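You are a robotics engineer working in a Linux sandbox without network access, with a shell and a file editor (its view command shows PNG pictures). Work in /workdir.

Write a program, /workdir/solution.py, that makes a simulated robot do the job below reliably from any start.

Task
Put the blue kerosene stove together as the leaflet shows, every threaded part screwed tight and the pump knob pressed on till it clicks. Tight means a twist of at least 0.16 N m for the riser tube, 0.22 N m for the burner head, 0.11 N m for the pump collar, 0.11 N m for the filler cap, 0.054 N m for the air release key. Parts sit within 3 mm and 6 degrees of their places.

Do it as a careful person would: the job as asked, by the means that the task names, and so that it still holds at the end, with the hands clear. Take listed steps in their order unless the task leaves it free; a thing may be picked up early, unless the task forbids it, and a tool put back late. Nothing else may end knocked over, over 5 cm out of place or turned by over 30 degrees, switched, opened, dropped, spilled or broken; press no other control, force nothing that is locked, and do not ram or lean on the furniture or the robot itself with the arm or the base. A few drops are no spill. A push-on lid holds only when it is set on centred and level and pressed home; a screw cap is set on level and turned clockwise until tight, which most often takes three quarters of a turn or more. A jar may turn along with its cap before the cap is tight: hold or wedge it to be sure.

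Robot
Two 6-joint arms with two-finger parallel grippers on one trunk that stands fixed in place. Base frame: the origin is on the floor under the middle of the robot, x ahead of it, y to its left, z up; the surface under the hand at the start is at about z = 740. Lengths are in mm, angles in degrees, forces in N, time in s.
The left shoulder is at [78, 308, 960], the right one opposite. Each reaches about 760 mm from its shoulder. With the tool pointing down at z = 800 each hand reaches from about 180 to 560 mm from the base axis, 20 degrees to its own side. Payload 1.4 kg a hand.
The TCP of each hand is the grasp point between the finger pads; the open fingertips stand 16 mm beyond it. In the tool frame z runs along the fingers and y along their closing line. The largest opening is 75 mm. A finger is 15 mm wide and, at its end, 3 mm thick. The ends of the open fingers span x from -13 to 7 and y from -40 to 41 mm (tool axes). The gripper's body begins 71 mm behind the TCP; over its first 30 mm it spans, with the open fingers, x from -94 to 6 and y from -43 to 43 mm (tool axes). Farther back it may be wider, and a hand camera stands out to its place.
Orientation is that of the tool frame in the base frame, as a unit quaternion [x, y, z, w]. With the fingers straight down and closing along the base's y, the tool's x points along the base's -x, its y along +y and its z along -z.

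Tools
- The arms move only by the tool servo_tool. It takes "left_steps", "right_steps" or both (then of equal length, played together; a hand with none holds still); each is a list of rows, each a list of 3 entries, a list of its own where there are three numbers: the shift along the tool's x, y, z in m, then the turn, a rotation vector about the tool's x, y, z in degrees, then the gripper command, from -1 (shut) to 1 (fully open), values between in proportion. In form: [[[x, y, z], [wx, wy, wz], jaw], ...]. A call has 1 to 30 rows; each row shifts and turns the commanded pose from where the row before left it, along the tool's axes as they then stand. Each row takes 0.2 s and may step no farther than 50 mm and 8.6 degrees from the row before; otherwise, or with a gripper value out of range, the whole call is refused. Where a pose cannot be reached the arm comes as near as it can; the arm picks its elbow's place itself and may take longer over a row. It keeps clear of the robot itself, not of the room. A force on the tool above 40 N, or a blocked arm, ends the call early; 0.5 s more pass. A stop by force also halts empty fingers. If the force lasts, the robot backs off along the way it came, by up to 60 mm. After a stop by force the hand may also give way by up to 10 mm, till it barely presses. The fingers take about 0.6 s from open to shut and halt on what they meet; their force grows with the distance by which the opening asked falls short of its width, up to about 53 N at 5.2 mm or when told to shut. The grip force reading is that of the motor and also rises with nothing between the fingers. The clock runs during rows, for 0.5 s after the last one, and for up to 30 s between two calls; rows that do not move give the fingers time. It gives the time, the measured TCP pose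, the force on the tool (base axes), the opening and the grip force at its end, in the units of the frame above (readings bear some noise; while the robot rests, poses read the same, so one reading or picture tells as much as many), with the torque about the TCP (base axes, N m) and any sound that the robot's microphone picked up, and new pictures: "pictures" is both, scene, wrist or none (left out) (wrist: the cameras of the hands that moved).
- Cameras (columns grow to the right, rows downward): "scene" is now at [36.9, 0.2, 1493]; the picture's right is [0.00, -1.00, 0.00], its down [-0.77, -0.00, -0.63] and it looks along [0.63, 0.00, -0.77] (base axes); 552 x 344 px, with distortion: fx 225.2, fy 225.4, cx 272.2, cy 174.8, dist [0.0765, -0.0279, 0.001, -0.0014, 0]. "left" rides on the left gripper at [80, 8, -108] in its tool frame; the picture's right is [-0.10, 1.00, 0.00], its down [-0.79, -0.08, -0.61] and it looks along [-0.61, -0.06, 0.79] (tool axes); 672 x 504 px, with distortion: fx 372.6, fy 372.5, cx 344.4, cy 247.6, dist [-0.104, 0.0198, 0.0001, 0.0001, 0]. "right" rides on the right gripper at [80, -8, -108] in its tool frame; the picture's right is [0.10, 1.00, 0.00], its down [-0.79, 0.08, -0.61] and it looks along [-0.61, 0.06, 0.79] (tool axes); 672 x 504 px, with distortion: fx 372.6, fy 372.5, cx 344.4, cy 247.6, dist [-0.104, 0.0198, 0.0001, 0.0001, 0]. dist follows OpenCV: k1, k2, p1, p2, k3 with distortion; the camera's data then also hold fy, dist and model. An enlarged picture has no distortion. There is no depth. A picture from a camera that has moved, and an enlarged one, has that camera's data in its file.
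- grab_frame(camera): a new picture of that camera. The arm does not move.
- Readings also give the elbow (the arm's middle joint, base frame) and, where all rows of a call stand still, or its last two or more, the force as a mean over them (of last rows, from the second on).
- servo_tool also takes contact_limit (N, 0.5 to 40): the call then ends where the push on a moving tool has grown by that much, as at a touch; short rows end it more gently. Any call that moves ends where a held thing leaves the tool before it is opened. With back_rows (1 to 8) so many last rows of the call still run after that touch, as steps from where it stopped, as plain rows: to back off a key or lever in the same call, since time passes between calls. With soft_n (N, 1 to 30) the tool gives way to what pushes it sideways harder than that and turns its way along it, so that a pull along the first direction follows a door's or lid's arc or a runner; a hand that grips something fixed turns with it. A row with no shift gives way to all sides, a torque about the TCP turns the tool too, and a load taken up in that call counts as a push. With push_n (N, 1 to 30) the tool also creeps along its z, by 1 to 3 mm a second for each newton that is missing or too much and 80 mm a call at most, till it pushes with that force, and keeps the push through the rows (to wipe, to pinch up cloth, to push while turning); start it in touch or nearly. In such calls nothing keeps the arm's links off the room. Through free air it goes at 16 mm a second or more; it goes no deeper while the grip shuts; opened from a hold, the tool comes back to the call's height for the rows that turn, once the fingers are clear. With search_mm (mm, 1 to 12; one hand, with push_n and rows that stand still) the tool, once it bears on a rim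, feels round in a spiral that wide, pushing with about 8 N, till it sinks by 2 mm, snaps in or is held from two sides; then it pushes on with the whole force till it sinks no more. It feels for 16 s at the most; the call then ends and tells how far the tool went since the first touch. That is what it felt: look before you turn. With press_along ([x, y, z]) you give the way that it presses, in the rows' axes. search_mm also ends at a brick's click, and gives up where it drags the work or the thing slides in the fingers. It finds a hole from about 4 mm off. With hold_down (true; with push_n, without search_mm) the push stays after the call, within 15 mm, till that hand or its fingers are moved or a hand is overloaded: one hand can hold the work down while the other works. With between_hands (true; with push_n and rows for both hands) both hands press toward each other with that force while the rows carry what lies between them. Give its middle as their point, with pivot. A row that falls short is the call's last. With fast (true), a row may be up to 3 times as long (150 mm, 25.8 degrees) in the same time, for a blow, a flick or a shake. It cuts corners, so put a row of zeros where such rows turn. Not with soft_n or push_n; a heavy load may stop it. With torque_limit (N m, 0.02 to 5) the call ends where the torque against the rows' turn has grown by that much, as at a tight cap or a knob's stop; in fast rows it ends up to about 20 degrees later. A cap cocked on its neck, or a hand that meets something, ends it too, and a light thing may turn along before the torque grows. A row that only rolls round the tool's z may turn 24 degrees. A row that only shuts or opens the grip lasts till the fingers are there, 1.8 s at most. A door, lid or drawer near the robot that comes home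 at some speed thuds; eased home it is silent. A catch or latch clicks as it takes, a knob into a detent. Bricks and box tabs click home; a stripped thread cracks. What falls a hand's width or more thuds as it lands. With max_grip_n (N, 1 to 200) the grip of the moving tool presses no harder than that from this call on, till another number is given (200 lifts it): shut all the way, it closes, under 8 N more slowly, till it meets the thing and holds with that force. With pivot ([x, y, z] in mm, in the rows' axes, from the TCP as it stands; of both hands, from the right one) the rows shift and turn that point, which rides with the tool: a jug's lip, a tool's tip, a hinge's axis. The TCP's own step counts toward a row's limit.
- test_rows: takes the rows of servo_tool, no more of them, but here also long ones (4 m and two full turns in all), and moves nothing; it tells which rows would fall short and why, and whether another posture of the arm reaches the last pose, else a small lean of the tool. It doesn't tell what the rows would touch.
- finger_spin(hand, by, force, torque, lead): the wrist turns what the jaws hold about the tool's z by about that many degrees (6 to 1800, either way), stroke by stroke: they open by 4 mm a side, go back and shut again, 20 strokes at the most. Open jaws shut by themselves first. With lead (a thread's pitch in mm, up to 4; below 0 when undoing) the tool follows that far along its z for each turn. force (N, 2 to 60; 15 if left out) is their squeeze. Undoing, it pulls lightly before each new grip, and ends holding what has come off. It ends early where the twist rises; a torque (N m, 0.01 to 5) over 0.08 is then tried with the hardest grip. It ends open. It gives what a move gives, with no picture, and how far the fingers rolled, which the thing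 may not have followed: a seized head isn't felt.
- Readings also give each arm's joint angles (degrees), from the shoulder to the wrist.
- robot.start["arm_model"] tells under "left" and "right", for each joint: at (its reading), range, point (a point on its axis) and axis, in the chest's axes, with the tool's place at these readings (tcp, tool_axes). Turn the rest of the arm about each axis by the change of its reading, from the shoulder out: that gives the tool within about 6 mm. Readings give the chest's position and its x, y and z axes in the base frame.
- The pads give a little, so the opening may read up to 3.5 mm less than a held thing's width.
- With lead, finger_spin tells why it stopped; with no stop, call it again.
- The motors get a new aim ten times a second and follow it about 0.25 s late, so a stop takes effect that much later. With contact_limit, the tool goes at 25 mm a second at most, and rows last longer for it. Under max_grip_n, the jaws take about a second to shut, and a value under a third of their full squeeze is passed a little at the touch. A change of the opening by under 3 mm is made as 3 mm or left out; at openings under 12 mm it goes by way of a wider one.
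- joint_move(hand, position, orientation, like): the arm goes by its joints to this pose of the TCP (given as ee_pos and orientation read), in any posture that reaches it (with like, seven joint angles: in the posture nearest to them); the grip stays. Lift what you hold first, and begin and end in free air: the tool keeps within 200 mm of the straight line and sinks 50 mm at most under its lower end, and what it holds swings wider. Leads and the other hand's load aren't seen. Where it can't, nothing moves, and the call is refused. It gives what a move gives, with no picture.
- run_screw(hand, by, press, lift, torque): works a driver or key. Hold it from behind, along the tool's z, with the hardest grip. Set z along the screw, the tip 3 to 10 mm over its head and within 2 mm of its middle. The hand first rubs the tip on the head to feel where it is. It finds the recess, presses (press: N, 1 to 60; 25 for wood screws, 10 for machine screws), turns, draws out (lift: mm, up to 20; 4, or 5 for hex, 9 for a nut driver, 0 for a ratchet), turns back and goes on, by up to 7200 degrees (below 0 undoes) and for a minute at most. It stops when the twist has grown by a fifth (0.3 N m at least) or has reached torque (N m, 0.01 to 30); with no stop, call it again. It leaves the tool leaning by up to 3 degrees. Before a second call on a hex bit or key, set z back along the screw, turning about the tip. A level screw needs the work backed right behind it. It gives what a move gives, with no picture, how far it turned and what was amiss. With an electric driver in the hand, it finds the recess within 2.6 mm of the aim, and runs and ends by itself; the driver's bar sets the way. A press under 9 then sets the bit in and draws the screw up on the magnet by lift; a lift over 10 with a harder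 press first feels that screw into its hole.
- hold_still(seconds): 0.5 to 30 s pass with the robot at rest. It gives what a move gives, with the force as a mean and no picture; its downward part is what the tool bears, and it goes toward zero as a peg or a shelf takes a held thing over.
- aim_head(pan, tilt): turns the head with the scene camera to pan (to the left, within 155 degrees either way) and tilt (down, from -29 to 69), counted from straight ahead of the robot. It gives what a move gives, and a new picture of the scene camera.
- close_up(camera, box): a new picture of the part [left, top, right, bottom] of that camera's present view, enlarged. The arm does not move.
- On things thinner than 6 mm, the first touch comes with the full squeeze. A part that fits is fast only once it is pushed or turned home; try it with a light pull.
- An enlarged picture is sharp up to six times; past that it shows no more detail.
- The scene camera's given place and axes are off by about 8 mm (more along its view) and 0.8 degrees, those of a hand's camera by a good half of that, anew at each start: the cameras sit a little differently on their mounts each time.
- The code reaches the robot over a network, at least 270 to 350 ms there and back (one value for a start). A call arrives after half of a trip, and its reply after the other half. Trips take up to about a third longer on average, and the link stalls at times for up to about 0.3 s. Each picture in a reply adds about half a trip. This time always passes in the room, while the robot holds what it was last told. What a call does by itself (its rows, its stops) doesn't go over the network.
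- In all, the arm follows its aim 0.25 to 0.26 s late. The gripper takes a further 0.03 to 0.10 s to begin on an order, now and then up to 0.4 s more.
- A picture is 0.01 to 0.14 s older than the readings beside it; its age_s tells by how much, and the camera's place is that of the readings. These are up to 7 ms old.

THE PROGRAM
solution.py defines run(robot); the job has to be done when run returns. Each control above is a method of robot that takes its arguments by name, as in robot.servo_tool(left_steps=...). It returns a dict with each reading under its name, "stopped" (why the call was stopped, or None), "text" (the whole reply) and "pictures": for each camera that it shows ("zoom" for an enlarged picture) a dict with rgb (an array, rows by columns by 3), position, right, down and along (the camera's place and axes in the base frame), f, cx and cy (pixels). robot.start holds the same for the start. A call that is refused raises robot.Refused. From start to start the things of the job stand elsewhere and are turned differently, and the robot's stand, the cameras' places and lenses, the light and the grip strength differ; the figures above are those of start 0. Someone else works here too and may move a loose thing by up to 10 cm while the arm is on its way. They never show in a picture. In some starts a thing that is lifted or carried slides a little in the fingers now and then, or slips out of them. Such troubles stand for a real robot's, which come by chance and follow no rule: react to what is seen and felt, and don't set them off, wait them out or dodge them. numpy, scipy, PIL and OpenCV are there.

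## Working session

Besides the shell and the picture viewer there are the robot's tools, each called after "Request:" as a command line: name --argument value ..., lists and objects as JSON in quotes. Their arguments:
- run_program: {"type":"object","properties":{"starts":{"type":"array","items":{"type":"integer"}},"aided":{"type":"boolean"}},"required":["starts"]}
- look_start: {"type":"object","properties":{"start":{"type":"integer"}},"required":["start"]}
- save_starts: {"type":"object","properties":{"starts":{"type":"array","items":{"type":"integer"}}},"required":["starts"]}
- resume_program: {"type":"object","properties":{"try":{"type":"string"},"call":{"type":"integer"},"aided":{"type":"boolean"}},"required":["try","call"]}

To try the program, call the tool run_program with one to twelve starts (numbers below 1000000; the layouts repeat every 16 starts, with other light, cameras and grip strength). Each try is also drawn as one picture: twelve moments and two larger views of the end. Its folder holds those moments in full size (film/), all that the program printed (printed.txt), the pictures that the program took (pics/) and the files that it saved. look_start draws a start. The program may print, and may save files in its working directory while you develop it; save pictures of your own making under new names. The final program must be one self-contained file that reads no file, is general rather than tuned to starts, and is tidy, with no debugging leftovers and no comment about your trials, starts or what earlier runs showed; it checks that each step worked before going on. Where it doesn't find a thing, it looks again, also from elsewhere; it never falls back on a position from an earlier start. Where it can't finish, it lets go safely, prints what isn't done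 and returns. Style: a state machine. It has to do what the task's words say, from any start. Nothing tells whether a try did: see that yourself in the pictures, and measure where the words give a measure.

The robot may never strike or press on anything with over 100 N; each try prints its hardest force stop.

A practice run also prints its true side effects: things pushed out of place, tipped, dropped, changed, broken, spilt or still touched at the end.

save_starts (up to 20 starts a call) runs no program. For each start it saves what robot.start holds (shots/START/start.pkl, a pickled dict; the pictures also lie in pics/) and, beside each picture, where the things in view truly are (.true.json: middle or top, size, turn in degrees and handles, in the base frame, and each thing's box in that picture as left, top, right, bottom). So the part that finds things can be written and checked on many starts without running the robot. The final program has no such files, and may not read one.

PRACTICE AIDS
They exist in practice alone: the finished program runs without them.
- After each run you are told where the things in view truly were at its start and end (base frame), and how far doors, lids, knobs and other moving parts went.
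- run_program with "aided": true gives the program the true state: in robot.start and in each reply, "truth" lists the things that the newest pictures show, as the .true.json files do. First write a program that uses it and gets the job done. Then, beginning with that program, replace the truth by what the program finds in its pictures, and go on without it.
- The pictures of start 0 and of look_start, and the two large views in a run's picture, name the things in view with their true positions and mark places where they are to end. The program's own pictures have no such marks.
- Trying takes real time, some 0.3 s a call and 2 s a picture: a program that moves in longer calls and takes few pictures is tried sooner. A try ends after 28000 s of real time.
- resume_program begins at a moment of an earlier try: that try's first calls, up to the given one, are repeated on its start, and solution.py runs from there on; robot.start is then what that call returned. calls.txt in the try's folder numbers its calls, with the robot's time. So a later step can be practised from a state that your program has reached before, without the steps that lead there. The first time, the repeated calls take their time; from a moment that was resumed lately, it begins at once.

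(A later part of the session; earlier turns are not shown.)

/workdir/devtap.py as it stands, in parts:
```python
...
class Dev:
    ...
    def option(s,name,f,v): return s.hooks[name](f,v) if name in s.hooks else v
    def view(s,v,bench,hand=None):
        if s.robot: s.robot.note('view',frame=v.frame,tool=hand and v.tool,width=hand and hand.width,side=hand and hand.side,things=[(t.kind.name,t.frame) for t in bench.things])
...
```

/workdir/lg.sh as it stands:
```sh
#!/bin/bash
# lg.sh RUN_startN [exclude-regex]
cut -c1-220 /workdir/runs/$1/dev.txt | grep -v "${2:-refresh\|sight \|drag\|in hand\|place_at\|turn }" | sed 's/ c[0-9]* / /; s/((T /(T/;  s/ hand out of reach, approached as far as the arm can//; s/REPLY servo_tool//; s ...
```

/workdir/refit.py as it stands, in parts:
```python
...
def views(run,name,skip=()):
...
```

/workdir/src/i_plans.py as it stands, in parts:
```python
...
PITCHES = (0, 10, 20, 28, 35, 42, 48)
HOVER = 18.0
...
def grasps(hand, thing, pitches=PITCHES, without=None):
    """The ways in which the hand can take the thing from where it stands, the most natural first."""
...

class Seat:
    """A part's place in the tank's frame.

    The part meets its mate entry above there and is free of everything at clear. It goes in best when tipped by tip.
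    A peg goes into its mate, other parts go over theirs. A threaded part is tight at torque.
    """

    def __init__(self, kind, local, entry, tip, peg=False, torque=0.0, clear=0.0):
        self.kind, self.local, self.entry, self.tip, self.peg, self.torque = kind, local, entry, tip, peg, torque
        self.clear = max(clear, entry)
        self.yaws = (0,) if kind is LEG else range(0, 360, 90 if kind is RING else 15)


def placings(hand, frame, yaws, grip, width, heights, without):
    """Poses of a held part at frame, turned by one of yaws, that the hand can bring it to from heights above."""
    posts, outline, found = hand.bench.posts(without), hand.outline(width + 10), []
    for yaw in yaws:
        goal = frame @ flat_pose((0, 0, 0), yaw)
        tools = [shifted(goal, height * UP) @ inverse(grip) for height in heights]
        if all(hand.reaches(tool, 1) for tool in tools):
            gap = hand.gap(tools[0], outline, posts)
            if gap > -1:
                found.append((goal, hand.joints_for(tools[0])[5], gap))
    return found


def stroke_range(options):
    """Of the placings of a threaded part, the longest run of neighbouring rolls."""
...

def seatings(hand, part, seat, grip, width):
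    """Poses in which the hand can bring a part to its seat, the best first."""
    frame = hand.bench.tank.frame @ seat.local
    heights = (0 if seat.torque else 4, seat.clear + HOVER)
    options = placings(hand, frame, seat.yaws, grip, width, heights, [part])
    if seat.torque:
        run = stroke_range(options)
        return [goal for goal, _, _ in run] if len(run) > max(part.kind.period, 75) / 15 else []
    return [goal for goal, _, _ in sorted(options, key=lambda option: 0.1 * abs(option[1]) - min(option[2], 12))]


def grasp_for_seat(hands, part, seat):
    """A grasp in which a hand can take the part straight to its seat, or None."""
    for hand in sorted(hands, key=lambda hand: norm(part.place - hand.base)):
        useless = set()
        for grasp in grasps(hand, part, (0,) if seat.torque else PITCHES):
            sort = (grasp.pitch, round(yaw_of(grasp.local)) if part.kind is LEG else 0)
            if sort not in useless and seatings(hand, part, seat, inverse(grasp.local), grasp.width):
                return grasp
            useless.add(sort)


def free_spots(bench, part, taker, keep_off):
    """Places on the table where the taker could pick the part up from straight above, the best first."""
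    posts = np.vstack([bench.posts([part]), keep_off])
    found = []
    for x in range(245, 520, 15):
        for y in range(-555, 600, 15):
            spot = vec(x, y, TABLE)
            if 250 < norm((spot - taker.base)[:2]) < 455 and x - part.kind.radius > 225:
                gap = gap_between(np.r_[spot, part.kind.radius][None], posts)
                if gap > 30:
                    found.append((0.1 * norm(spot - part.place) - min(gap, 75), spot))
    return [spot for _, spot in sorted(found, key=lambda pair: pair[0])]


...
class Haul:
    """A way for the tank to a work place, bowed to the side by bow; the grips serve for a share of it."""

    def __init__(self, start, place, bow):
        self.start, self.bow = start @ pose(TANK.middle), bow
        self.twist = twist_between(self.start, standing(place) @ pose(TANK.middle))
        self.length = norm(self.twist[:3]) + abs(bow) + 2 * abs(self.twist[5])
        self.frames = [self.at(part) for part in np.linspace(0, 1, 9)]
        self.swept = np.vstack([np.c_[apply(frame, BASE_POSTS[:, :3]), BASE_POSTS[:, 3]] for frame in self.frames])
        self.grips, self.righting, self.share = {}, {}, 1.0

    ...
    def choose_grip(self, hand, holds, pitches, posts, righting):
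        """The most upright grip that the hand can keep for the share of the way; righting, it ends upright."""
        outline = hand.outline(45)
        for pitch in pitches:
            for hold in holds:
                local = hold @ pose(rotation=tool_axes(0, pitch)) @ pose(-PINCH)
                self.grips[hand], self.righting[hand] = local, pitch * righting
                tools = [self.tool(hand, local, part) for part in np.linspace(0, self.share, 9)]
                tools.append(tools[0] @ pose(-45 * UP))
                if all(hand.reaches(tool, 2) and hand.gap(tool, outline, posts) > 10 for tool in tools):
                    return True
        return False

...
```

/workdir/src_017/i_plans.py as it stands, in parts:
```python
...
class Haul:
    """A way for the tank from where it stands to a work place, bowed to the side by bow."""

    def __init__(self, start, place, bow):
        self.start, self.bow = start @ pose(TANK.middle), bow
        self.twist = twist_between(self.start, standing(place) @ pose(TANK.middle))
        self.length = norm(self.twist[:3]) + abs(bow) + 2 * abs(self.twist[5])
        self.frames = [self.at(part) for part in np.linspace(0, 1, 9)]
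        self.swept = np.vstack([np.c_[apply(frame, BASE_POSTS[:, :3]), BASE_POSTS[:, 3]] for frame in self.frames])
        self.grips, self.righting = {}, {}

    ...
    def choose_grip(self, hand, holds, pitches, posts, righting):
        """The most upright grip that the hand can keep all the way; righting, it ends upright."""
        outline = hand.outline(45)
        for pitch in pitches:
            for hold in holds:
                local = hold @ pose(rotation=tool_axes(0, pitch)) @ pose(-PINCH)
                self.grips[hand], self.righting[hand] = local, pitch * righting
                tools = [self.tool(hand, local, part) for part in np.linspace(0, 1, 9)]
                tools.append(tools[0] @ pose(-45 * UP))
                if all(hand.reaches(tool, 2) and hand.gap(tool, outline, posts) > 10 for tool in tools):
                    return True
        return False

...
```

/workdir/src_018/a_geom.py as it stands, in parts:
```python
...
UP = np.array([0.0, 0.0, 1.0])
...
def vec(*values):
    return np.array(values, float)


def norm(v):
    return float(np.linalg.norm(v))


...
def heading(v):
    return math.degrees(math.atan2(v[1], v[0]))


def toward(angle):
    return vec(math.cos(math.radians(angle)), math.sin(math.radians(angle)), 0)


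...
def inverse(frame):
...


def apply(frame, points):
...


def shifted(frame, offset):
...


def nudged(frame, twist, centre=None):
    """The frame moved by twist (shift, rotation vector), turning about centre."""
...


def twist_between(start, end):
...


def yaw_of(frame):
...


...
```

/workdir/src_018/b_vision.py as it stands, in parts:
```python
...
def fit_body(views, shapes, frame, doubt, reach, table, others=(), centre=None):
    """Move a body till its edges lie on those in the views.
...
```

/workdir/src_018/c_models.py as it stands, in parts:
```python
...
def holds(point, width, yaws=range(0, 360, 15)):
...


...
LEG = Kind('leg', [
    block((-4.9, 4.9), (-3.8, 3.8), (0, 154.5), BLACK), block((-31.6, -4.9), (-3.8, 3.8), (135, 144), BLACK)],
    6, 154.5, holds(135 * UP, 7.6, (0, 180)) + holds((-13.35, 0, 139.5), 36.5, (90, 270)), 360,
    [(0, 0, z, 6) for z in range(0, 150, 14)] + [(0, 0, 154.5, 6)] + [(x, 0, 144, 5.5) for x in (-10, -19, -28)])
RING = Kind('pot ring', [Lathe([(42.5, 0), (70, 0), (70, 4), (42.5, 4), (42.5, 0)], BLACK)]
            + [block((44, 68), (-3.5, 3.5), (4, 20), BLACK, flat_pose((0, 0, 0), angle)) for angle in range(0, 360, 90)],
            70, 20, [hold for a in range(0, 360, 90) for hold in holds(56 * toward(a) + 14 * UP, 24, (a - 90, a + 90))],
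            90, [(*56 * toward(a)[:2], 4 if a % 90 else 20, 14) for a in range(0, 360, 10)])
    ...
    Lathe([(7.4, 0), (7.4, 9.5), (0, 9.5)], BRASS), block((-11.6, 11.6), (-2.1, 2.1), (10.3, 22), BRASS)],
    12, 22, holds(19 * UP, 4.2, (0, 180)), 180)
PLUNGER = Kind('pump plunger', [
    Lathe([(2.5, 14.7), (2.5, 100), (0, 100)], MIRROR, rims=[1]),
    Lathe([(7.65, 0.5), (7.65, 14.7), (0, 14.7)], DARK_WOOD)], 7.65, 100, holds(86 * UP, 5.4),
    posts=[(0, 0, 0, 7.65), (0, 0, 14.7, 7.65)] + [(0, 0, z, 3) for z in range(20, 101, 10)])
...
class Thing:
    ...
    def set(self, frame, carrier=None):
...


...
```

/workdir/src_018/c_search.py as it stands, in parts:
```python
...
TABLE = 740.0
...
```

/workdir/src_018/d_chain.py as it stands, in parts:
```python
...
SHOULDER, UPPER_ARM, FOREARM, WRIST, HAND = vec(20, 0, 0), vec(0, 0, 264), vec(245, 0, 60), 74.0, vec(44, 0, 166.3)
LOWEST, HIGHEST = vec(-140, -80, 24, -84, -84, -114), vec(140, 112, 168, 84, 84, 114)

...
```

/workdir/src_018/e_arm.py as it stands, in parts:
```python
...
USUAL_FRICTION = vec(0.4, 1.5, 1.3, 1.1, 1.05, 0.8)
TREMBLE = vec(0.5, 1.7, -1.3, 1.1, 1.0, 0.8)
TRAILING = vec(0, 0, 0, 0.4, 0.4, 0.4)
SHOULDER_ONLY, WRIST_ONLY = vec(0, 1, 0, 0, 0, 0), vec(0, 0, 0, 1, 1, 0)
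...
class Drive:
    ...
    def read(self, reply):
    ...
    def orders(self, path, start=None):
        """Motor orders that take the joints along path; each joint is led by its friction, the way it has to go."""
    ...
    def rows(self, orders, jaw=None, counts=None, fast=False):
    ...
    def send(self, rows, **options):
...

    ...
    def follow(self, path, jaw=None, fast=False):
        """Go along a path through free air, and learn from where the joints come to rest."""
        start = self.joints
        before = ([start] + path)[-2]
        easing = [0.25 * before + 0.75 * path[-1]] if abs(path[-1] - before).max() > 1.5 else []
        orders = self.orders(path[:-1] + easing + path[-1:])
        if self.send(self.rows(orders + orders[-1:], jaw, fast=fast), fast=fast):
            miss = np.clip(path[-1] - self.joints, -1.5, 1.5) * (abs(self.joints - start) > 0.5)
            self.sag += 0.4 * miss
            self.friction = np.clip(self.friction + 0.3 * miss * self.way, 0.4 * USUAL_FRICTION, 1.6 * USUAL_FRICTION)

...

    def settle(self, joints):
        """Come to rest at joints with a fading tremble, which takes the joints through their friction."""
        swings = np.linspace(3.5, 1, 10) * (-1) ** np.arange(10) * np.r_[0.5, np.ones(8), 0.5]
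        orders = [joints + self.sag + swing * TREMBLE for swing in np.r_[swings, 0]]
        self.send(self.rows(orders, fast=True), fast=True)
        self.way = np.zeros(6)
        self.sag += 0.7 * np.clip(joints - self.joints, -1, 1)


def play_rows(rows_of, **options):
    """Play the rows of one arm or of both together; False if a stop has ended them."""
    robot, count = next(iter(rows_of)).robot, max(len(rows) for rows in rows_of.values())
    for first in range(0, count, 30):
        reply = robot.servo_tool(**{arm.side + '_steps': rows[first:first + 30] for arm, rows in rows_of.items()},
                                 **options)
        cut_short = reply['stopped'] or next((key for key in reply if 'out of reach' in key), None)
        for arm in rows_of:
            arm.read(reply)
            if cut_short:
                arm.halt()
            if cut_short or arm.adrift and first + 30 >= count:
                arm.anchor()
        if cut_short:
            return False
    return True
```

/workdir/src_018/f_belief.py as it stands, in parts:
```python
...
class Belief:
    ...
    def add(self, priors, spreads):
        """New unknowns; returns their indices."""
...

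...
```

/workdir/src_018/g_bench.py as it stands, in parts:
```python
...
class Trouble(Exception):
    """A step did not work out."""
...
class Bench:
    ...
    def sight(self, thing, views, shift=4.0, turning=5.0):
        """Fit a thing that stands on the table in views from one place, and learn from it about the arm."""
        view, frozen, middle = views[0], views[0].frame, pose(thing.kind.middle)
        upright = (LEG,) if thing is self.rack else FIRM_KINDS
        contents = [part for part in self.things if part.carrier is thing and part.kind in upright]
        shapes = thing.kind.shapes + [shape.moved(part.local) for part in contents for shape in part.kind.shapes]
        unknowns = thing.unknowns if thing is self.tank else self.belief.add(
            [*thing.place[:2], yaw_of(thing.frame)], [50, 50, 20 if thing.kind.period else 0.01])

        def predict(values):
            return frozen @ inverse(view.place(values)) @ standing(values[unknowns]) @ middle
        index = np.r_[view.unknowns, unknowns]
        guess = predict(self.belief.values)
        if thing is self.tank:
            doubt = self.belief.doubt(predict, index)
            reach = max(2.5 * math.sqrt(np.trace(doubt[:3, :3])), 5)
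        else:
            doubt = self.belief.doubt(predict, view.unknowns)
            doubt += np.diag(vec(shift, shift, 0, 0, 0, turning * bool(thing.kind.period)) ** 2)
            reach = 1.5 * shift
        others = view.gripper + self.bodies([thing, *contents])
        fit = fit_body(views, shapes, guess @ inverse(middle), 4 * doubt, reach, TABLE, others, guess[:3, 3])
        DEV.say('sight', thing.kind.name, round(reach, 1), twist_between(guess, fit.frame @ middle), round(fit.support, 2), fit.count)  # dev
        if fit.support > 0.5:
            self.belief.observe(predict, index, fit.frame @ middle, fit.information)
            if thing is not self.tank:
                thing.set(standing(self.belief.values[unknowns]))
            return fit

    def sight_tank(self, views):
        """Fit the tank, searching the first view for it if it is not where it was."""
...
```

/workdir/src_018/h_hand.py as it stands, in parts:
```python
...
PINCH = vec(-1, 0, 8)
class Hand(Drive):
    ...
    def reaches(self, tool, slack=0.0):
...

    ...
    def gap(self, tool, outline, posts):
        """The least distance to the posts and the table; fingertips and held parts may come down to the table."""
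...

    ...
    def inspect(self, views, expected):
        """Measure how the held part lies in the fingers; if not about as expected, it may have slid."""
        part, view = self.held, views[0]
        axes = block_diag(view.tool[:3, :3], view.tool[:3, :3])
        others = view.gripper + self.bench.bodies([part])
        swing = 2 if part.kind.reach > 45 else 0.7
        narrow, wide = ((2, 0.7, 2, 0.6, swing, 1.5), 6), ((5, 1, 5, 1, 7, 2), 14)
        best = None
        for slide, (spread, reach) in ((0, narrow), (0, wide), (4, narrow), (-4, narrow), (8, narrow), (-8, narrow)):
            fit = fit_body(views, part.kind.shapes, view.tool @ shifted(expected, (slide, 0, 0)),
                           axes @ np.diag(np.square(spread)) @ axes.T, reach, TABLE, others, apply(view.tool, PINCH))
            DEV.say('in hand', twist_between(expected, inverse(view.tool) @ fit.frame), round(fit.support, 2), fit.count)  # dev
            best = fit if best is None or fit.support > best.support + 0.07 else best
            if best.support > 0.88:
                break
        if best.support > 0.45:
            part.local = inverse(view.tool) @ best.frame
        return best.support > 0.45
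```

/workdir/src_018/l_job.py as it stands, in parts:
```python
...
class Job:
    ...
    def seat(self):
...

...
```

```bash
cd /workdir && cat tp.py; cat mock.py | head -120
```

```text
import sys; sys.path[:0]=['/workdir','/workdir/src']
from i_plans import *
import pickle,json,glob,time
KINDS={k.name:k for k in list(globals().values()) if isinstance(k,Kind)}
class R: pass
def world(n):
    r=R(); r.start=pickle.load(open(f'/workdir/shots/{n}/start.pkl','rb'))
    tr={}
    for f in glob.glob(f'/workdir/shots/{n}/pics/*.true.json'):
        for t in json.load(open(f))['things']: tr[t['name']]=t
    b=Bench(r); L=Hand(r,'left',b); Rr=Hand(r,'right',b)
    t=tr['stove tank']; b.tank=Tank(b.belief,standing([*(vec(*t['centre'])-68.3*toward(t['yaw']))[:2],t['yaw']]))
    t=tr['stove leg rack']; b.rack=Thing(RACK,flat_pose(vec(*t['centre'][:2],740)-12.4*toward(t['yaw']+90),t['yaw']))
    b.legs=[Thing(LEG,l,b.rack) for l in RACK_LEGS]; b.parts[PLUNGER]=Thing(PLUNGER,RACK_PLUNGER,b.rack)
    for k in LOOSE_KINDS:
        if k.name in tr: t=tr[k.name]; b.parts[k]=Thing(k,flat_pose((*t['centre'][:2],740),t['yaw']))
    return b,L,Rr
if __name__=='__main__':
  for n in range(16):
    b,L,Rr=world(n); t=time.time(); p=haul_plan(b,L,Rr)
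    if not p: print(n,'NONE',b.tank.place,b.rack.place); continue
    h,way=p; e=h.at(1)
    print(n,len(b.parts),b.tank.place[:2],e[:2,3],round(yaw_of(e)),h.bow,round(h.gap_to(b.rack)),[p.kind.name[-6:] for p in way],[(round(yaw_of(g@pose(rotation=TOOL_DOWN))),round(180-lean_of(g))) for g in h.grips.values()],round(time.time()-t,1))
"kinematic stand-in for the robot with drawn pictures, to catch slips of the pen before a real run"
import sys,os,pickle,json,glob,runpy,time; sys.path[:0]=['/workdir','/workdir/src']
from l_job import *
class Refused(Exception): pass
COL=np.array([(40,45,55),(110,84,60),(45,75,125),(125,98,42),(130,128,120),(150,150,150),(40,38,36),(170,50,42),(50,50,48),(12,12,12),(70,50,40)],np.float32)
class Mock:
    Refused=Refused
    def __init__(s,n):
        s.start=pickle.load(open(f'/workdir/shots/{n%16}/start.pkl','rb')); s.t=0; s.pics=0; tr={}
        for f in glob.glob(f'/workdir/shots/{n%16}/pics/*.true.json'): tr.update({t['name']:t for t in json.load(open(f))['things']})
        t=tr['stove tank']; s.tank=Thing(TANK,standing([*(vec(*t['centre'])-68.3*toward(t['yaw']))[:2],t['yaw']]))
        t=tr['stove leg rack']; rk=flat_pose(vec(*t['centre'][:2],740)-12.4*toward(t['yaw']+90),t['yaw'])
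        s.things=[s.tank,Thing(RACK,rk),Thing(PLUNGER,rk@RACK_PLUNGER)]+[Thing(LEG,rk@l) for l in RACK_LEGS]
        for k in LOOSE_KINDS:
            t=tr.get(k.name,dict(centre=(450,-420),yaw=0)); s.things.append(Thing(k,flat_pose((*t['centre'][:2],740),t['yaw'])))
        s.r={k:v for k,v in s.start.items() if k!='pictures'}; s.T={h:read_pose(s.start,h) for h in SIDES}
        s.mount={h:inverse(s.T[h])@View(s.start['pictures'][h]).told for h in SIDES}; s.held={h:None for h in SIDES}; s.head=(0,50.7); s.spin=0
    def step(s,h,jaw):
        T=s.T[h]; w=37.5*(jaw+1)
        if s.held[h] and w>s.held[h][2]:
            t=s.held[h][0]; s.held[h]=None
            if t.place[2]<743: t.set(standing([*t.place[:2],yaw_of(t.frame)]))
            for seat in SEATS:
                F=s.tank.frame@seat.local
                if seat.kind is t.kind and norm(F[:3,3]-t.place)<14: t.set(flat_pose(F[:3,3],yaw_of(t.frame)))
        if not s.held[h] and w<1:
            P=apply(T,(0,0,8)); c=[(norm(apply(t.frame,f[:3,3])-P),t,wd) for t in s.things for f,wd in t.kind.holds]
            c+=[(norm(apply(s.tank.frame,p)-P),s.tank,w_) for p,w_ in ((SOCKETS[2][:3,3]-12*UP,16.5),(BARREL-7*UP,23))]
            d,t,wd=min(c,key=lambda x:x[0])
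            if d<(30 if t is s.tank else 9): s.held[h]=(t,inverse(T)@t.frame,wd)
        if s.held[h]:
            t,g,w=s.held[h]; w-=1.5
            if t is not s.tank or h=='left': t.set(T@g)
        s.r[h+'_grip_width']=w
    def servo_tool(s,fast=False,**k):
        n=0; s.r.pop('heard',None); s.grip=k.get('max_grip_n',getattr(s,'grip',200)); s.cam=getattr(s,'cam',False)
        for h,sg in SIDES.items():
            if len(k.get(h+'_steps',[]))>30: raise Refused('long')
            for sh,w,j in k.get(h+'_steps',[]):
                m=3 if fast else 1
                if norm(sh)>.05*m or norm(w)>8.6*m or abs(j)>1: raise Refused(str((sh,w,j)))
                s.C=getattr(s,'C',dict(s.T)); s.C[h]=s.C[h]@pose(np.array(sh)*1000,turn(w)); n=len(k[h+'_steps'])
                B=vec(59.9,300*sg-.1,960.1); q=joints_for(B,s.T[h],True); o=joints_for(B,s.C[h],True)-vec(0,0,-.5,.3,0,0)
                if s.held[h] and s.held[h][0] is s.tank: q=o
                else: q=np.clip(q,o-USUAL_FRICTION,o+USUAL_FRICTION)
                t=s.held[h] and s.held[h][0]
                if t and t is not s.tank and j==-1:
                    seat=min((x for x in SEATS if x.kind is t.kind),key=lambda x:norm((s.tank.frame@x.local)[:3,3]-t.place)); F=s.tank.frame@seat.local
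                    if norm((F[:3,3]-t.place)[:2])<15:
                        foot=apply(tool_at(B,q),s.held[h][1][:3,3]); floor=F[2,3]+(5 if seat.torque else 0)
                        if t.kind is KNOB and foot[2]<floor-20: s.r['heard']='click'
                        if foot[2]<floor: q=joints_for(B,shifted(tool_at(B,q),(floor-foot[2])*UP),True)
                        d=(F[:3,3]-foot)*(1,1,0)
                        if foot[2]<F[2,3]+seat.entry-1 and norm(d)>2.5: q=joints_for(B,shifted(tool_at(B,q),d-2.5*unit(d)),True)
                        t.spin=getattr(t,'spin',0)+max(q[5]-joints_for(B,s.T[h],True)[5],0)
                        if t.spin>700 and seat.torque: q[5]=min(q[5],max(joints_for(B,s.T[h],True)[5],o[5]-(3.5 if s.grip<100 else 6))); s.cam=t.kind is KEY
                s.T[h]=tool_at(B,q); s.step(h,j)
                if s.cam and j==-1: s.r[h+'_grip_width']=9
                if j>-1: s.cam=False
            q=joints_for(vec(59.9,300*sg-.1,960.1),s.T[h],True)*[-sg,1,1,1,sg,-sg]+[0,0,0,0,90,0]
            s.r[h+'_joint angles']=list(np.insert(q,2,0)); s.r[h+'_ee_pos']=list(s.T[h][:3,3]); s.r[h+'_orientation']=list(Rotation.from_matrix(s.T[h][:3,:3]).as_quat())
        s.t+=.85+.2*n; assert s.t<2500; s.r['time_s']=round(s.t,1); s.r["left_wrist_force"]=s.r["right_wrist_force"]=[0,0,0]; s.r["stopped"]=None; s.r['text']=''; return dict(s.r)
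    def finger_spin(s,**k): return s.servo_tool()
    def test_rows(s,**k): return {"text":"","pictures":{}}
    def joint_move(s,hand,position,orientation,like=None):
        s.C=getattr(s,'C',dict(s.T)); s.C[hand]=s.T[hand]=pose(position,Rotation.from_quat(orientation).as_matrix()); return s.servo_tool()
    def picture(s,camera,box=None):
        s.t+=.5; s.pics+=1; p=dict(s.start['pictures'][camera])
        F=s.T[camera]@s.mount[camera] if camera in SIDES else pose(p['position'],turn([0,0,s.head[0]])@turn([0,s.head[1],0])@np.array([[0,0,1],[-1,0,0],[0,-1,0]]))
        p.update(position=F[:3,3],right=F[:3,0],down=F[:3,1],along=F[:3,2]); H,W=p['rgb'].shape[:2]
        if box:
            m=W/(box[2]-box[0]); p.update(f=p['f']*m,fy=p['f']*m,cx=(p['cx']-box[0])*m,cy=(p['cy']-box[1])*m,dist=[0]*5)
        v=View(p); rays=v.rays(np.stack(np.meshgrid(np.arange(W),np.arange(H)),-1))
        d,m=cast([(t.kind.shapes,t.frame) for t in s.things]+([(gripper_shapes(s.r[camera+'_grip_width']),s.T[camera])] if camera in SIDES else []),v.eye,rays,TABLE)
        P=(rays*np.minimum(d,3000)[:,None]).reshape(H,W,3); n=unit(np.cross(np.gradient(P,axis=0),np.gradient(P,axis=1)))
        p['rgb']=np.clip(COL[m].reshape(H,W,3)*(0.8+0.3*n@unit(vec(-.3,.4,1)))[...,None],0,255).astype(np.uint8); return p
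    def aim_head(s,pan,tilt): s.head=pan,tilt; return dict(s.r,pictures={'scene':s.picture('scene')})
    def grab_frame(s,camera): return {'pictures':{camera:s.picture(camera)}}
    def close_up(s,camera,box): return {'pictures':{'zoom':s.picture(camera,box)}}
for n in map(int,sys.argv[1:]):
    d=f'/workdir/runs/mock_start{n}'; os.system(f'rm -rf {d}'); os.makedirs(d); os.chdir(d); m=Mock(n); t=time.process_time()
    runpy.run_path('/workdir/solution.py')['run'](m); sys.stdout=sys.__stdout__; print(n,'sim',round(m.t),'pics',m.pics,'cpu',round(time.process_time()-t))
```

```bash
cd /workdir && for s in 317 313 307 309 311 319 305; do echo "#### $s"; ./lg.sh 018_start$s "refresh\|sight \|drag\|in hand\|place_at\|turn \|wrist\|STATE" | grep -A32 "===== pump knob" | cut -c1-150 | sed 's/^[0-9]*s p[0-9]* //' | head -34; done 2>/dev/null | head -110
```

```text
#### 317
===== pump knob
before right pump knob 48 -5.8 [3.9 -5.5 0 0 0 0]
shut 24.6 [-1.1 .11 -1.3]
tip 10 0 [-.85 -.52 0] [30.4 -23.4 155.7 -11 3.1 1.8] [-75 75.0]
measured [2.9 -1.9 40.9] 2.3 24.6 (T [167.5 30.7] 186 215 -6 12)
try 0
 landed [-2.9 -1.4 8.6] 8.8 24.6 (T [168.9 22.8] 152 186 -3 23)
  shove 1 2.3 -.19 .03 (T [167.5 24.6] 151 186 -3 23)
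  shove 2 2.2 -.24 -.74 (T [167.5 24.6] 150 184 -4 23)
  shove 3.1 2.4 -.29 -.62 (T [167.5 24.6] 150 185 -4 23)
  shove 4.5 2.8 -.79 -.12 (T [167.4 25.6] 150 185 -4 23)
 lower 9 2.5 [5.9 3.2 12.6] .13 24.6 (T [161.2 31.6] 157 187 -5 14)
 press 6 [-2.8, -1.6, 5.2] [5.7 3.6 11.1] .41 24.6 (T [160.2 31.4] 157 187 -5 13)
 {'stopped': 'stopped in row 4 (right hand): the arm was blocked; the commanded pose is now the measured one', 'stopped in row 4 (right hand)
 press 11 [-3.4, -1.8, 0.0] [6.5 4.4 12.9] .35 24.6 (T [160.2 31.4] 157 187 -5 13)
 eased [6.7 4.5 13.2] .33 24.6 (T [160.1 32.4] 158 187 -5 13)
try 1
 landed [-2.5 -1.4 9.0] 9 24.6 (T [168.7 23.8] 152 186 -4 23)
  shove 1 .72 -.54 -.36 (T [168.5 24.8] 152 186 -4 23)
  shove 2 1.4 -.98 .25 (T [168.5 24.8] 152 186 -4 23)
  shove 3.1 1.4 -1.1 -.14 (T [168.5 24.8] 151 186 -4 23)
  shove 4.5 2 -1.1 -.10 (T [168.3 25.8] 151 186 -4 23)
 lower 9 2.5 [5.5 1.6 12.5] .30 24.4 (T [164.2 32.1] 157 187 -6 13)
 press 6 [-0.9, -1.1, 4.7] [4.7 .80 11.1] .49 24.4 (T [164.2 32.1] 157 187 -6 13)
 {'stopped': 'stopped in row 4 (right hand): the arm was blocked; the commanded pose is now the measured one', 'stopped in row 4 (right hand)
 press 11 [-1.9, -0.9, -2.9] [5.7 1.4 12.7] .35 24.4 (T [164.2 32.1] 158 187 -6 13)
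 eased [6.1 1.6 13.3] .28 24.4 (T [164.2 32.1] 158 187 -6 13)
try 2
 landed [-2.6 -3.4 9.1] 9 24.4 (T [170.7 24.1] 152 186 -4 22)
  shove 1 .37 -.21 -.20 (T [170.7 24.1] 152 186 -4 22)
  shove 2 .64 -.56 .11 (T [170.5 25.1] 152 186 -4 22)
  shove 3.1 1.4 -1.1 .21 (T [170.5 25.1] 152 186 -4 22)
  shove 4.5 1.9 -1.7 .85 (T [171.3 26.3] 153 187 -4 23)
#### 313
===== pump knob
before right pump knob 35 -4.3 [9 -5.7 0 0 0 0]
shut 24.8 [-.37 -.14 -.61]
tip 10 0 [-.87 -.50 0] [28.6 -9.2 135.9 7.8 2.7 2.0] [-90 90.0]
measured [-1.6 -2.9 37.9] 11.3 24.8 (T [167.8 26.3] 183 210 25 11)
try 0
 landed [-2.8 -2 9.8] 9.5 24.8 (T [166.8 25.3] 155 181 26 9)
  shove 1 -.35 .20 -1.5 (T [165.8 25.3] 154 180 26 8)
  shove 2 -.15 .15 -1.9 (T [165.8 25.3] 153 179 26 8)
  shove 3.1 2.5 -.07 -.32 (T [164.8 28.3] 155 181 26 9)
  shove 4.5 3.7 .17 .23 (T [164.8 28.3] 155 181 26 9)
 lower 9 2.5 [-2.3 -1.5 4.9] .70 24.8 (T [164.8 28.3] 153 175 25 1)
 press 6 [-3.1, -1.9, 5.3] [-2.2 -2 3.7] 1.1 24.8 (T [164.8 29.3] 152 175 25 1)
 press 11 [-0.3, -1.4, 11.8] [-3.5 -3 2.3] 1.4 24.8 (T [164.8 29.3] 152 175 25 1)
 press 17 [-1.4, -2.0, 15.7] [-3.9 -3.8 .01] 2.2 24.8 (T [164.8 29.3] 152 175 25 2)
 {'heard': 'snap'}
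 press 23 [-0.9, -2.0, 19.5] [-6.9 -6.5 -5.3] 3.3 24.8 (T [165.8 28.3] 151 174 25 1)
 eased [-1.9 -2.9 2.0] 1.6 24.8 (T [164.8 29.3] 151 174 25 1)
try 1
 landed [-2.4 -1.1 9.5] 9.4 24.6 (T [164.8 27.3] 157 180 25 1)
  shove 1 .72 -.15 -1.3 (T [164.8 27.3] 155 178 25 1)
  shove 2 1 -.09 -1.8 (T [164.8 27.3] 155 177 25 1)
  shove 3.1 1.7 -.01 -1.5 (T [164.8 28.3] 155 177 25 1)
  shove 4.5 2.9 -.03 -1.3 (T [163.8 29.3] 155 177 25 0)
 lower 9 2.5 [-.49 .14 3.5] .40 24.6 (T [163.8 29.3] 151 174 24 1)
 press 6 [-2.8, -1.3, 5.9] [-1.1 -.32 2.8] .65 24.6 (T [163.8 29.3] 151 174 24 1)
 press 11 [-2.4, -1.9, 11.7] [-2.6 -1.4 1.1] 1.2 24.6 (T [163.8 29.3] 151 174 24 1)
 press 17 [-0.5, -1.7, 16.6] [-3.6 -2.2 .12] 1.9 24.6 (T [163.8 29.3] 151 174 24 1)
 press 23 [-0.5, -1.8, 19.5] [-6.1 -4 -5.3] 2.8 24.6 (T [163.8 29.3] 151 174 24 1)
 eased [-1.4 -.74 2.0] 1.3 24.6 (T [163.8 29.3] 151 174 24 1)
try 2
 landed [-2.4 -.99 7.4] 9.6 24.6 (T [164.8 27.3] 155 177 23 0)
  shove 1 .85 -.10 -1.5 (T [164.8 27.3] 153 175 23 0)
#### 307
===== pump knob
before right pump knob 10 1.7 [7.2 2.2 0 0 0 0]
shut 24.4 [-1.3 .34 -.77]
tip 10 0 [-.86 -.50 0] [31.2 8 108.9 38.7 -1.7 1.1] [-105 105.0]
measured [-2 -2.5 29.6] 10.3 24.4 (T [168.8 25.3] 176 204 38 11)
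try 0
 landed [-2.7 -1.2 10.2] 9.9 24.4 (T [166.8 25.3] 158 185 38 11)
  shove 1 .57 .17 -.93 (T [166.8 25.3] 157 184 38 11)
  shove 2 5.8 .27 -.06 (T [164.8 30.3] 157 185 38 12)
  shove 3.1 6.7 .17 .05 (T [164.8 30.3] 157 185 38 12)
  shove 4.5 7.3 -.01 .22 (T [163.8 30.3] 157 185 38 12)
 lower 9 2.5 [-2.3 -1.1 3.4] .42 24.4 (T [165.8 28.3] 153 176 38 0)
 press 6 [-5.3, -3.0, 4.2] [-3.1 -1.4 1.8] .76 24.4 (T [165.8 28.3] 153 175 38 0)
 press 11 [-3.5, -3.7, 9.1] [-3.6 -1.5 .81] .99 24.4 (T [165.8 28.3] 152 174 38 0)
 press 17 [-3.9, -1.8, 14.5] [-3.7 -1.9 -.13] 1.3 24.4 (T [165.8 28.3] 152 174 38 0)
 {'heard': 'snap'}
 press 23 [0.2, -1.4, 20.0] [-4.3 -1.5 -1.8] 1.8 24.4 (T [165.8 28.3] 151 173 38 1)
 press 28 [-1.7, -1.4, 23.7] [-6.8 -3 -7.3] 2.9 24.4 (T [165.8 28.3] 151 173 38 1)
 eased [-1.8 -.85 .42] 1.3 24.4 (T [165.8 29.3] 151 174 38 1)
try 1
 landed [-.76 .24 11.1] 10.6 24.4 (T [164.8 28.3] 161 184 40 1)
  shove 1 .41 .07 .12 (T [164.8 28.3] 161 184 40 1)
  shove 2 .95 -.24 -.04 (T [164.8 28.3] 161 184 40 1)
  shove 3.1 1.4 -.18 -.05 (T [164.8 28.3] 161 184 40 1)
  shove 4.5 3 .16 -.05 (T [163.8 29.3] 160 183 40 1)
 lower 9 2.5 [-2 -.81 3.4] .20 24.2 (T [165.8 30.3] 153 176 42 1)
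 press 6 [-4.6, -2.9, 2.7] [-2.9 -1.5 .90] .75 24.2 (T [165.8 29.3] 151 174 42 1)
 press 11 [-3.5, -2.5, 7.3] [-3.2 -1.6 -.38] 1.1 24.2 (T [165.8 29.3] 151 174 42 1)
 press 17 [-0.4, -0.6, 13.9] [-3.7 -1.6 -.87] 1.5 24.2 (T [165.8 29.3] 151 173 42 1)
 press 23 [-0.2, 0.2, 18.5] [-4.1 -1.7 -1.9] 1.7 24.2 (T [165.8 29.3] 151 173 42 1)
 press 28 [-0.9, 0.0, 22.7] [-6.5 -3.4 -5.9] 2.7 24.2 (T [165.8 29.3] 151 173 42 1)
 eased [-1.8 -1 .51] 1.3 24.2 (T [165.8 29.3] 151 174 42 1)
try 2
#### 309
===== pump knob
before right pump knob 10 -.17 [3.8 3 0 0 0 0]
===== pump knob
before right pump knob 0 101 [-1.4 -2.6 0 0 0 0]
shut 25 [.66 .31 1.4]
tip 10 0 [-.86 -.51 0] [31.2 16.8 98.2 54.8 -.23 -2.8] [-120 90.0]
measured [-.68 1.5 26.7] 9.3 25 (T [164.3 26.0] 174 202 96 10)
```

```bash
cd /workdir && cat > /tmp/ed.py <<'E'
import re,sys
def sub(f,a,b,n=1):
    p='/workdir/src/'+f; s=open(p).read()
    assert s.count(a)>=1,(f,a[:60])
    assert n==0 or s.count(a)==n,(f,a[:60],s.count(a))
    open(p,'w').write(s.replace(a,b))
def cut(f,start,end,new=''):
    "replace from start up to (not including) end"
    p='/workdir/src/'+f; s=open(p).read(); i=s.index(start); j=s.index(end,i+1) if end else len(s)
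    open(p,'w').write(s[:i]+new+s[j:])
E
cp /tmp/ed.py /workdir/ed.py
cat > /tmp/e1.py <<'E'
from ed import *
sub('d_chain.py',"LOWEST, HIGHEST = vec(-140, -80, 24,","# Near its full stretch the arm strays from its readings, so the elbow is kept well bent.\nLOWEST, HIGHEST = vec(-140, -80, 44,")
sub('c_models.py',"holds(19 * UP, 4.2, (0, 180))","holds(22 * UP, 4.2, (0, 180))")
sub('e_arm.py',"TREMBLE = vec(0.5, 1.7, -1.3, 1.1, 1.0, 0.8)\n","")
cut('e_arm.py',"    def settle(self","\ndef play_rows")
sub('e_arm.py',"self.send(self.rows(orders + orders[-1:], jaw, fast=fast), fast=fast)","self.send(self.rows(orders + orders[-1:] * (3 if fast else 1), jaw, fast=fast), fast=fast)")
# tank sighting: wider second look
sub('g_bench.py',"""        fit = fit_body(views, shapes, guess @ inverse(middle), 4 * doubt, reach, TABLE, others, guess[:3, 3])
""","""        fit = fit_body(views, shapes, guess @ inverse(middle), 4 * doubt, reach, TABLE, others, guess[:3, 3])
        if fit.support < 0.8 and thing in (self.tank, self.rack):
            bolder = fit_body(views, shapes, guess @ inverse(middle), 36 * doubt, 3 * reach, TABLE, others, guess[:3, 3])
            fit = bolder if bolder.support > fit.support + 0.1 else fit
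""")
cut('h_hand.py',"        swing = 2 if",None,'''        narrow, wide = ((2, 0.7, 2, 0.6, 0.8, 1.5), 6), ((5, 1, 5, 1, 7, 2), 14)
        fits = []
        for slide, (spread, reach) in ((0, narrow), (0, wide), (4, narrow), (-4, narrow), (8, narrow), (-8, narrow)):
            fits.append(fit_body(views, part.kind.shapes, view.tool @ shifted(expected, (slide, 0, 0)),
                                 axes @ np.diag(np.square(spread)) @ axes.T, reach, TABLE, others, apply(view.tool, PINCH)))
            DEV.say('in hand', twist_between(expected, inverse(view.tool) @ fits[-1].frame), round(fits[-1].support, 2), fits[-1].count)  # dev
            if fits[0].support > 0.7 or fits[-1].support > 0.9:
                break
        best = max(fits, key=lambda fit: fit.support + 0.2 * (fit is fits[0]))
        if best.support > 0.45:
            part.local = inverse(view.tool) @ best.frame
        return best.support > 0.45

    def locate_tank(self, views):
        """The tank's pose as these views show it, which near by is truer than the belief's."""
        fit = self.bench.sight_tank(views)
        if not fit:
            raise Trouble('the tank is not in sight')
        return self.frame @ inverse(views[0].tool) @ fit.frame
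''')
# plans
cut('i_plans.py',"class Seat:","def placings",'''class Seat:
    """A part's place in the tank's frame.

    The part meets its mate entry above there and is free of everything at clear; from drop it falls home by itself.
    It goes in best when tipped by tip. A peg goes into its mate, other parts go over theirs.
    A threaded part is turned with a squeeze at which the fingers slip once it is tight.
    """

    def __init__(self, kind, local, entry, tip, peg=False, squeeze=0.0, clear=0.0, drop=4.5):
        self.kind, self.local, self.entry, self.tip, self.peg = kind, local, entry, tip, peg
        self.squeeze, self.threaded, self.clear, self.drop = squeeze, squeeze > 0, max(clear, entry), drop
        self.yaws = (0,) if kind is LEG else range(0, 360, 90 if kind is RING else 15)
        self.pitches = (0,) if self.threaded else PITCHES if kind in (LEG, RING, PLUNGER) else PITCHES[:2]


''')
cut('i_plans.py',"def seatings","def free_spots",'''def seatings(hand, part, seat, grip, width):
    """Poses in which the hand can bring a part to its seat, the best first."""
    frame = hand.bench.tank.frame @ seat.local
    options = placings(hand, frame, seat.yaws, grip, width, (0 if seat.threaded else 4, seat.entry - 3), [part])
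    across = np.cross(UP, toward(heading(hand.base - frame[:3, 3])))

    def hovers(goal):
        tools = [nudged(goal, np.r_[0, 0, seat.clear + HOVER, tip * across]) @ inverse(grip) for tip in (0, seat.tip)]
        return any(hand.reaches(tool, 1) for tool in tools)
    if seat.threaded:
        run = [goal for goal, _, _ in stroke_range(options)]
        return run if len(run) > max(part.kind.period, 75) / 15 and hovers(run[len(run) // 2]) else []
    options.sort(key=lambda option: 0.1 * abs(option[1]) - min(option[2], 12))
    return [goal for goal, _, _ in options if hovers(goal)]


def grasp_for_seat(hands, part, seat, pitches=None):
    """A grasp in which a hand can take the part straight to its seat, or None."""
    for hand in sorted(hands, key=lambda hand: norm(part.place - hand.base)):
        useless = set()
        for grasp in grasps(hand, part, pitches or seat.pitches):
            sort = (grasp.pitch, round(yaw_of(grasp.local)) if part.kind is LEG else 0)
            if sort not in useless and seatings(hand, part, seat, inverse(grasp.local), grasp.width):
                return grasp
            useless.add(sort)


''')
sub('i_plans.py',"bowed to the side by bow; the grips serve for a share of it.","bowed to the side by bow.")
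sub('i_plans.py',"self.grips, self.righting, self.share = {}, {}, 1.0","self.grips, self.righting = {}, {}")
sub('i_plans.py',"can keep for the share of the way","can keep all the way")
sub('i_plans.py',"np.linspace(0, self.share, 9)","np.linspace(0, 1, 9)")
sub('i_plans.py',"hand.gap(tool, outline, posts) > 10 for","hand.gap(tool, outline, posts) > 16 for")
E
PYTHONPATH=/workdir python3 /tmp/e1.py && python3 tp.py
```

```text
0 11 [526.3 104.8] [324.  46.] -90 18 35 [] [(90, 15), (124, 35)] 0.2
1 11 [625.3 114.5] [324.  34.] -90 0 26 ['ng cup', 'r tube', 'er cap'] [(90, 25), (103, 55)] 0.2
2 10 [581.9 125.9] [324.  46.] -90 18 38 ['ng cup', 'r tube'] [(90, 15), (109, 45)] 0.2
3 10 [542.4 105.3] [324.  46.] -90 0 44 ['r tube'] [(90, 15), (117, 35)] 0.2
4 11 [519.1  57.9] [324.  46.] -90 0 41 [] [(90, 15), (118, 35)] 0.2
5 11 [549.7  66.5] [324.  46.] -90 0 34 ['ng cup', 'r tube'] [(90, 15), (121, 35)] 0.2
6 11 [576.3 156.8] [324.  46.] -90 -36 39 ['ng cup', 'r tube', 'collar', 'er cap'] [(90, 15), (126, 35)] 0.2
7 11 [651.8 107.3] [324.  46.] -90 -36 36 ['r head', 'r tube'] [(90, 35), (110, 55)] 0.2
8 11 [547. 106.] [324.  46.] -90 0 68 ['r tube'] [(90, 15), (110, 35)] 0.2
9 11 [515.2 102.3] [324.  34.] -90 36 32 ['ng cup'] [(90, 15), (117, 35)] 0.2
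10 11 [641.4 103.2] [324.  46.] -90 36 47 [] [(90, 35), (108, 55)] 0.2
11 11 [644.6 121.2] [324.  46.] -90 0 59 ['ng cup', 'r tube'] [(90, 35), (116, 55)] 0.2
12 11 [612.6 122.2] [324.  46.] -90 36 32 [] [(90, 25), (117, 45)] 0.2
13 11 [582. 103.] [326.  40.] -100 18 53 ['r tube'] [(90, 25), (119, 35)] 0.2
14 11 [610.2 115.3] [324.  46.] -90 -18 37 ['r tube', 'er cap', 'er cap'] [(90, 25), (114, 45)] 0.2
15 11 [601.  13.] [324.  46.] -90 -18 42 ['r tube'] [(90, 35), (100, 35)] 0.2
```

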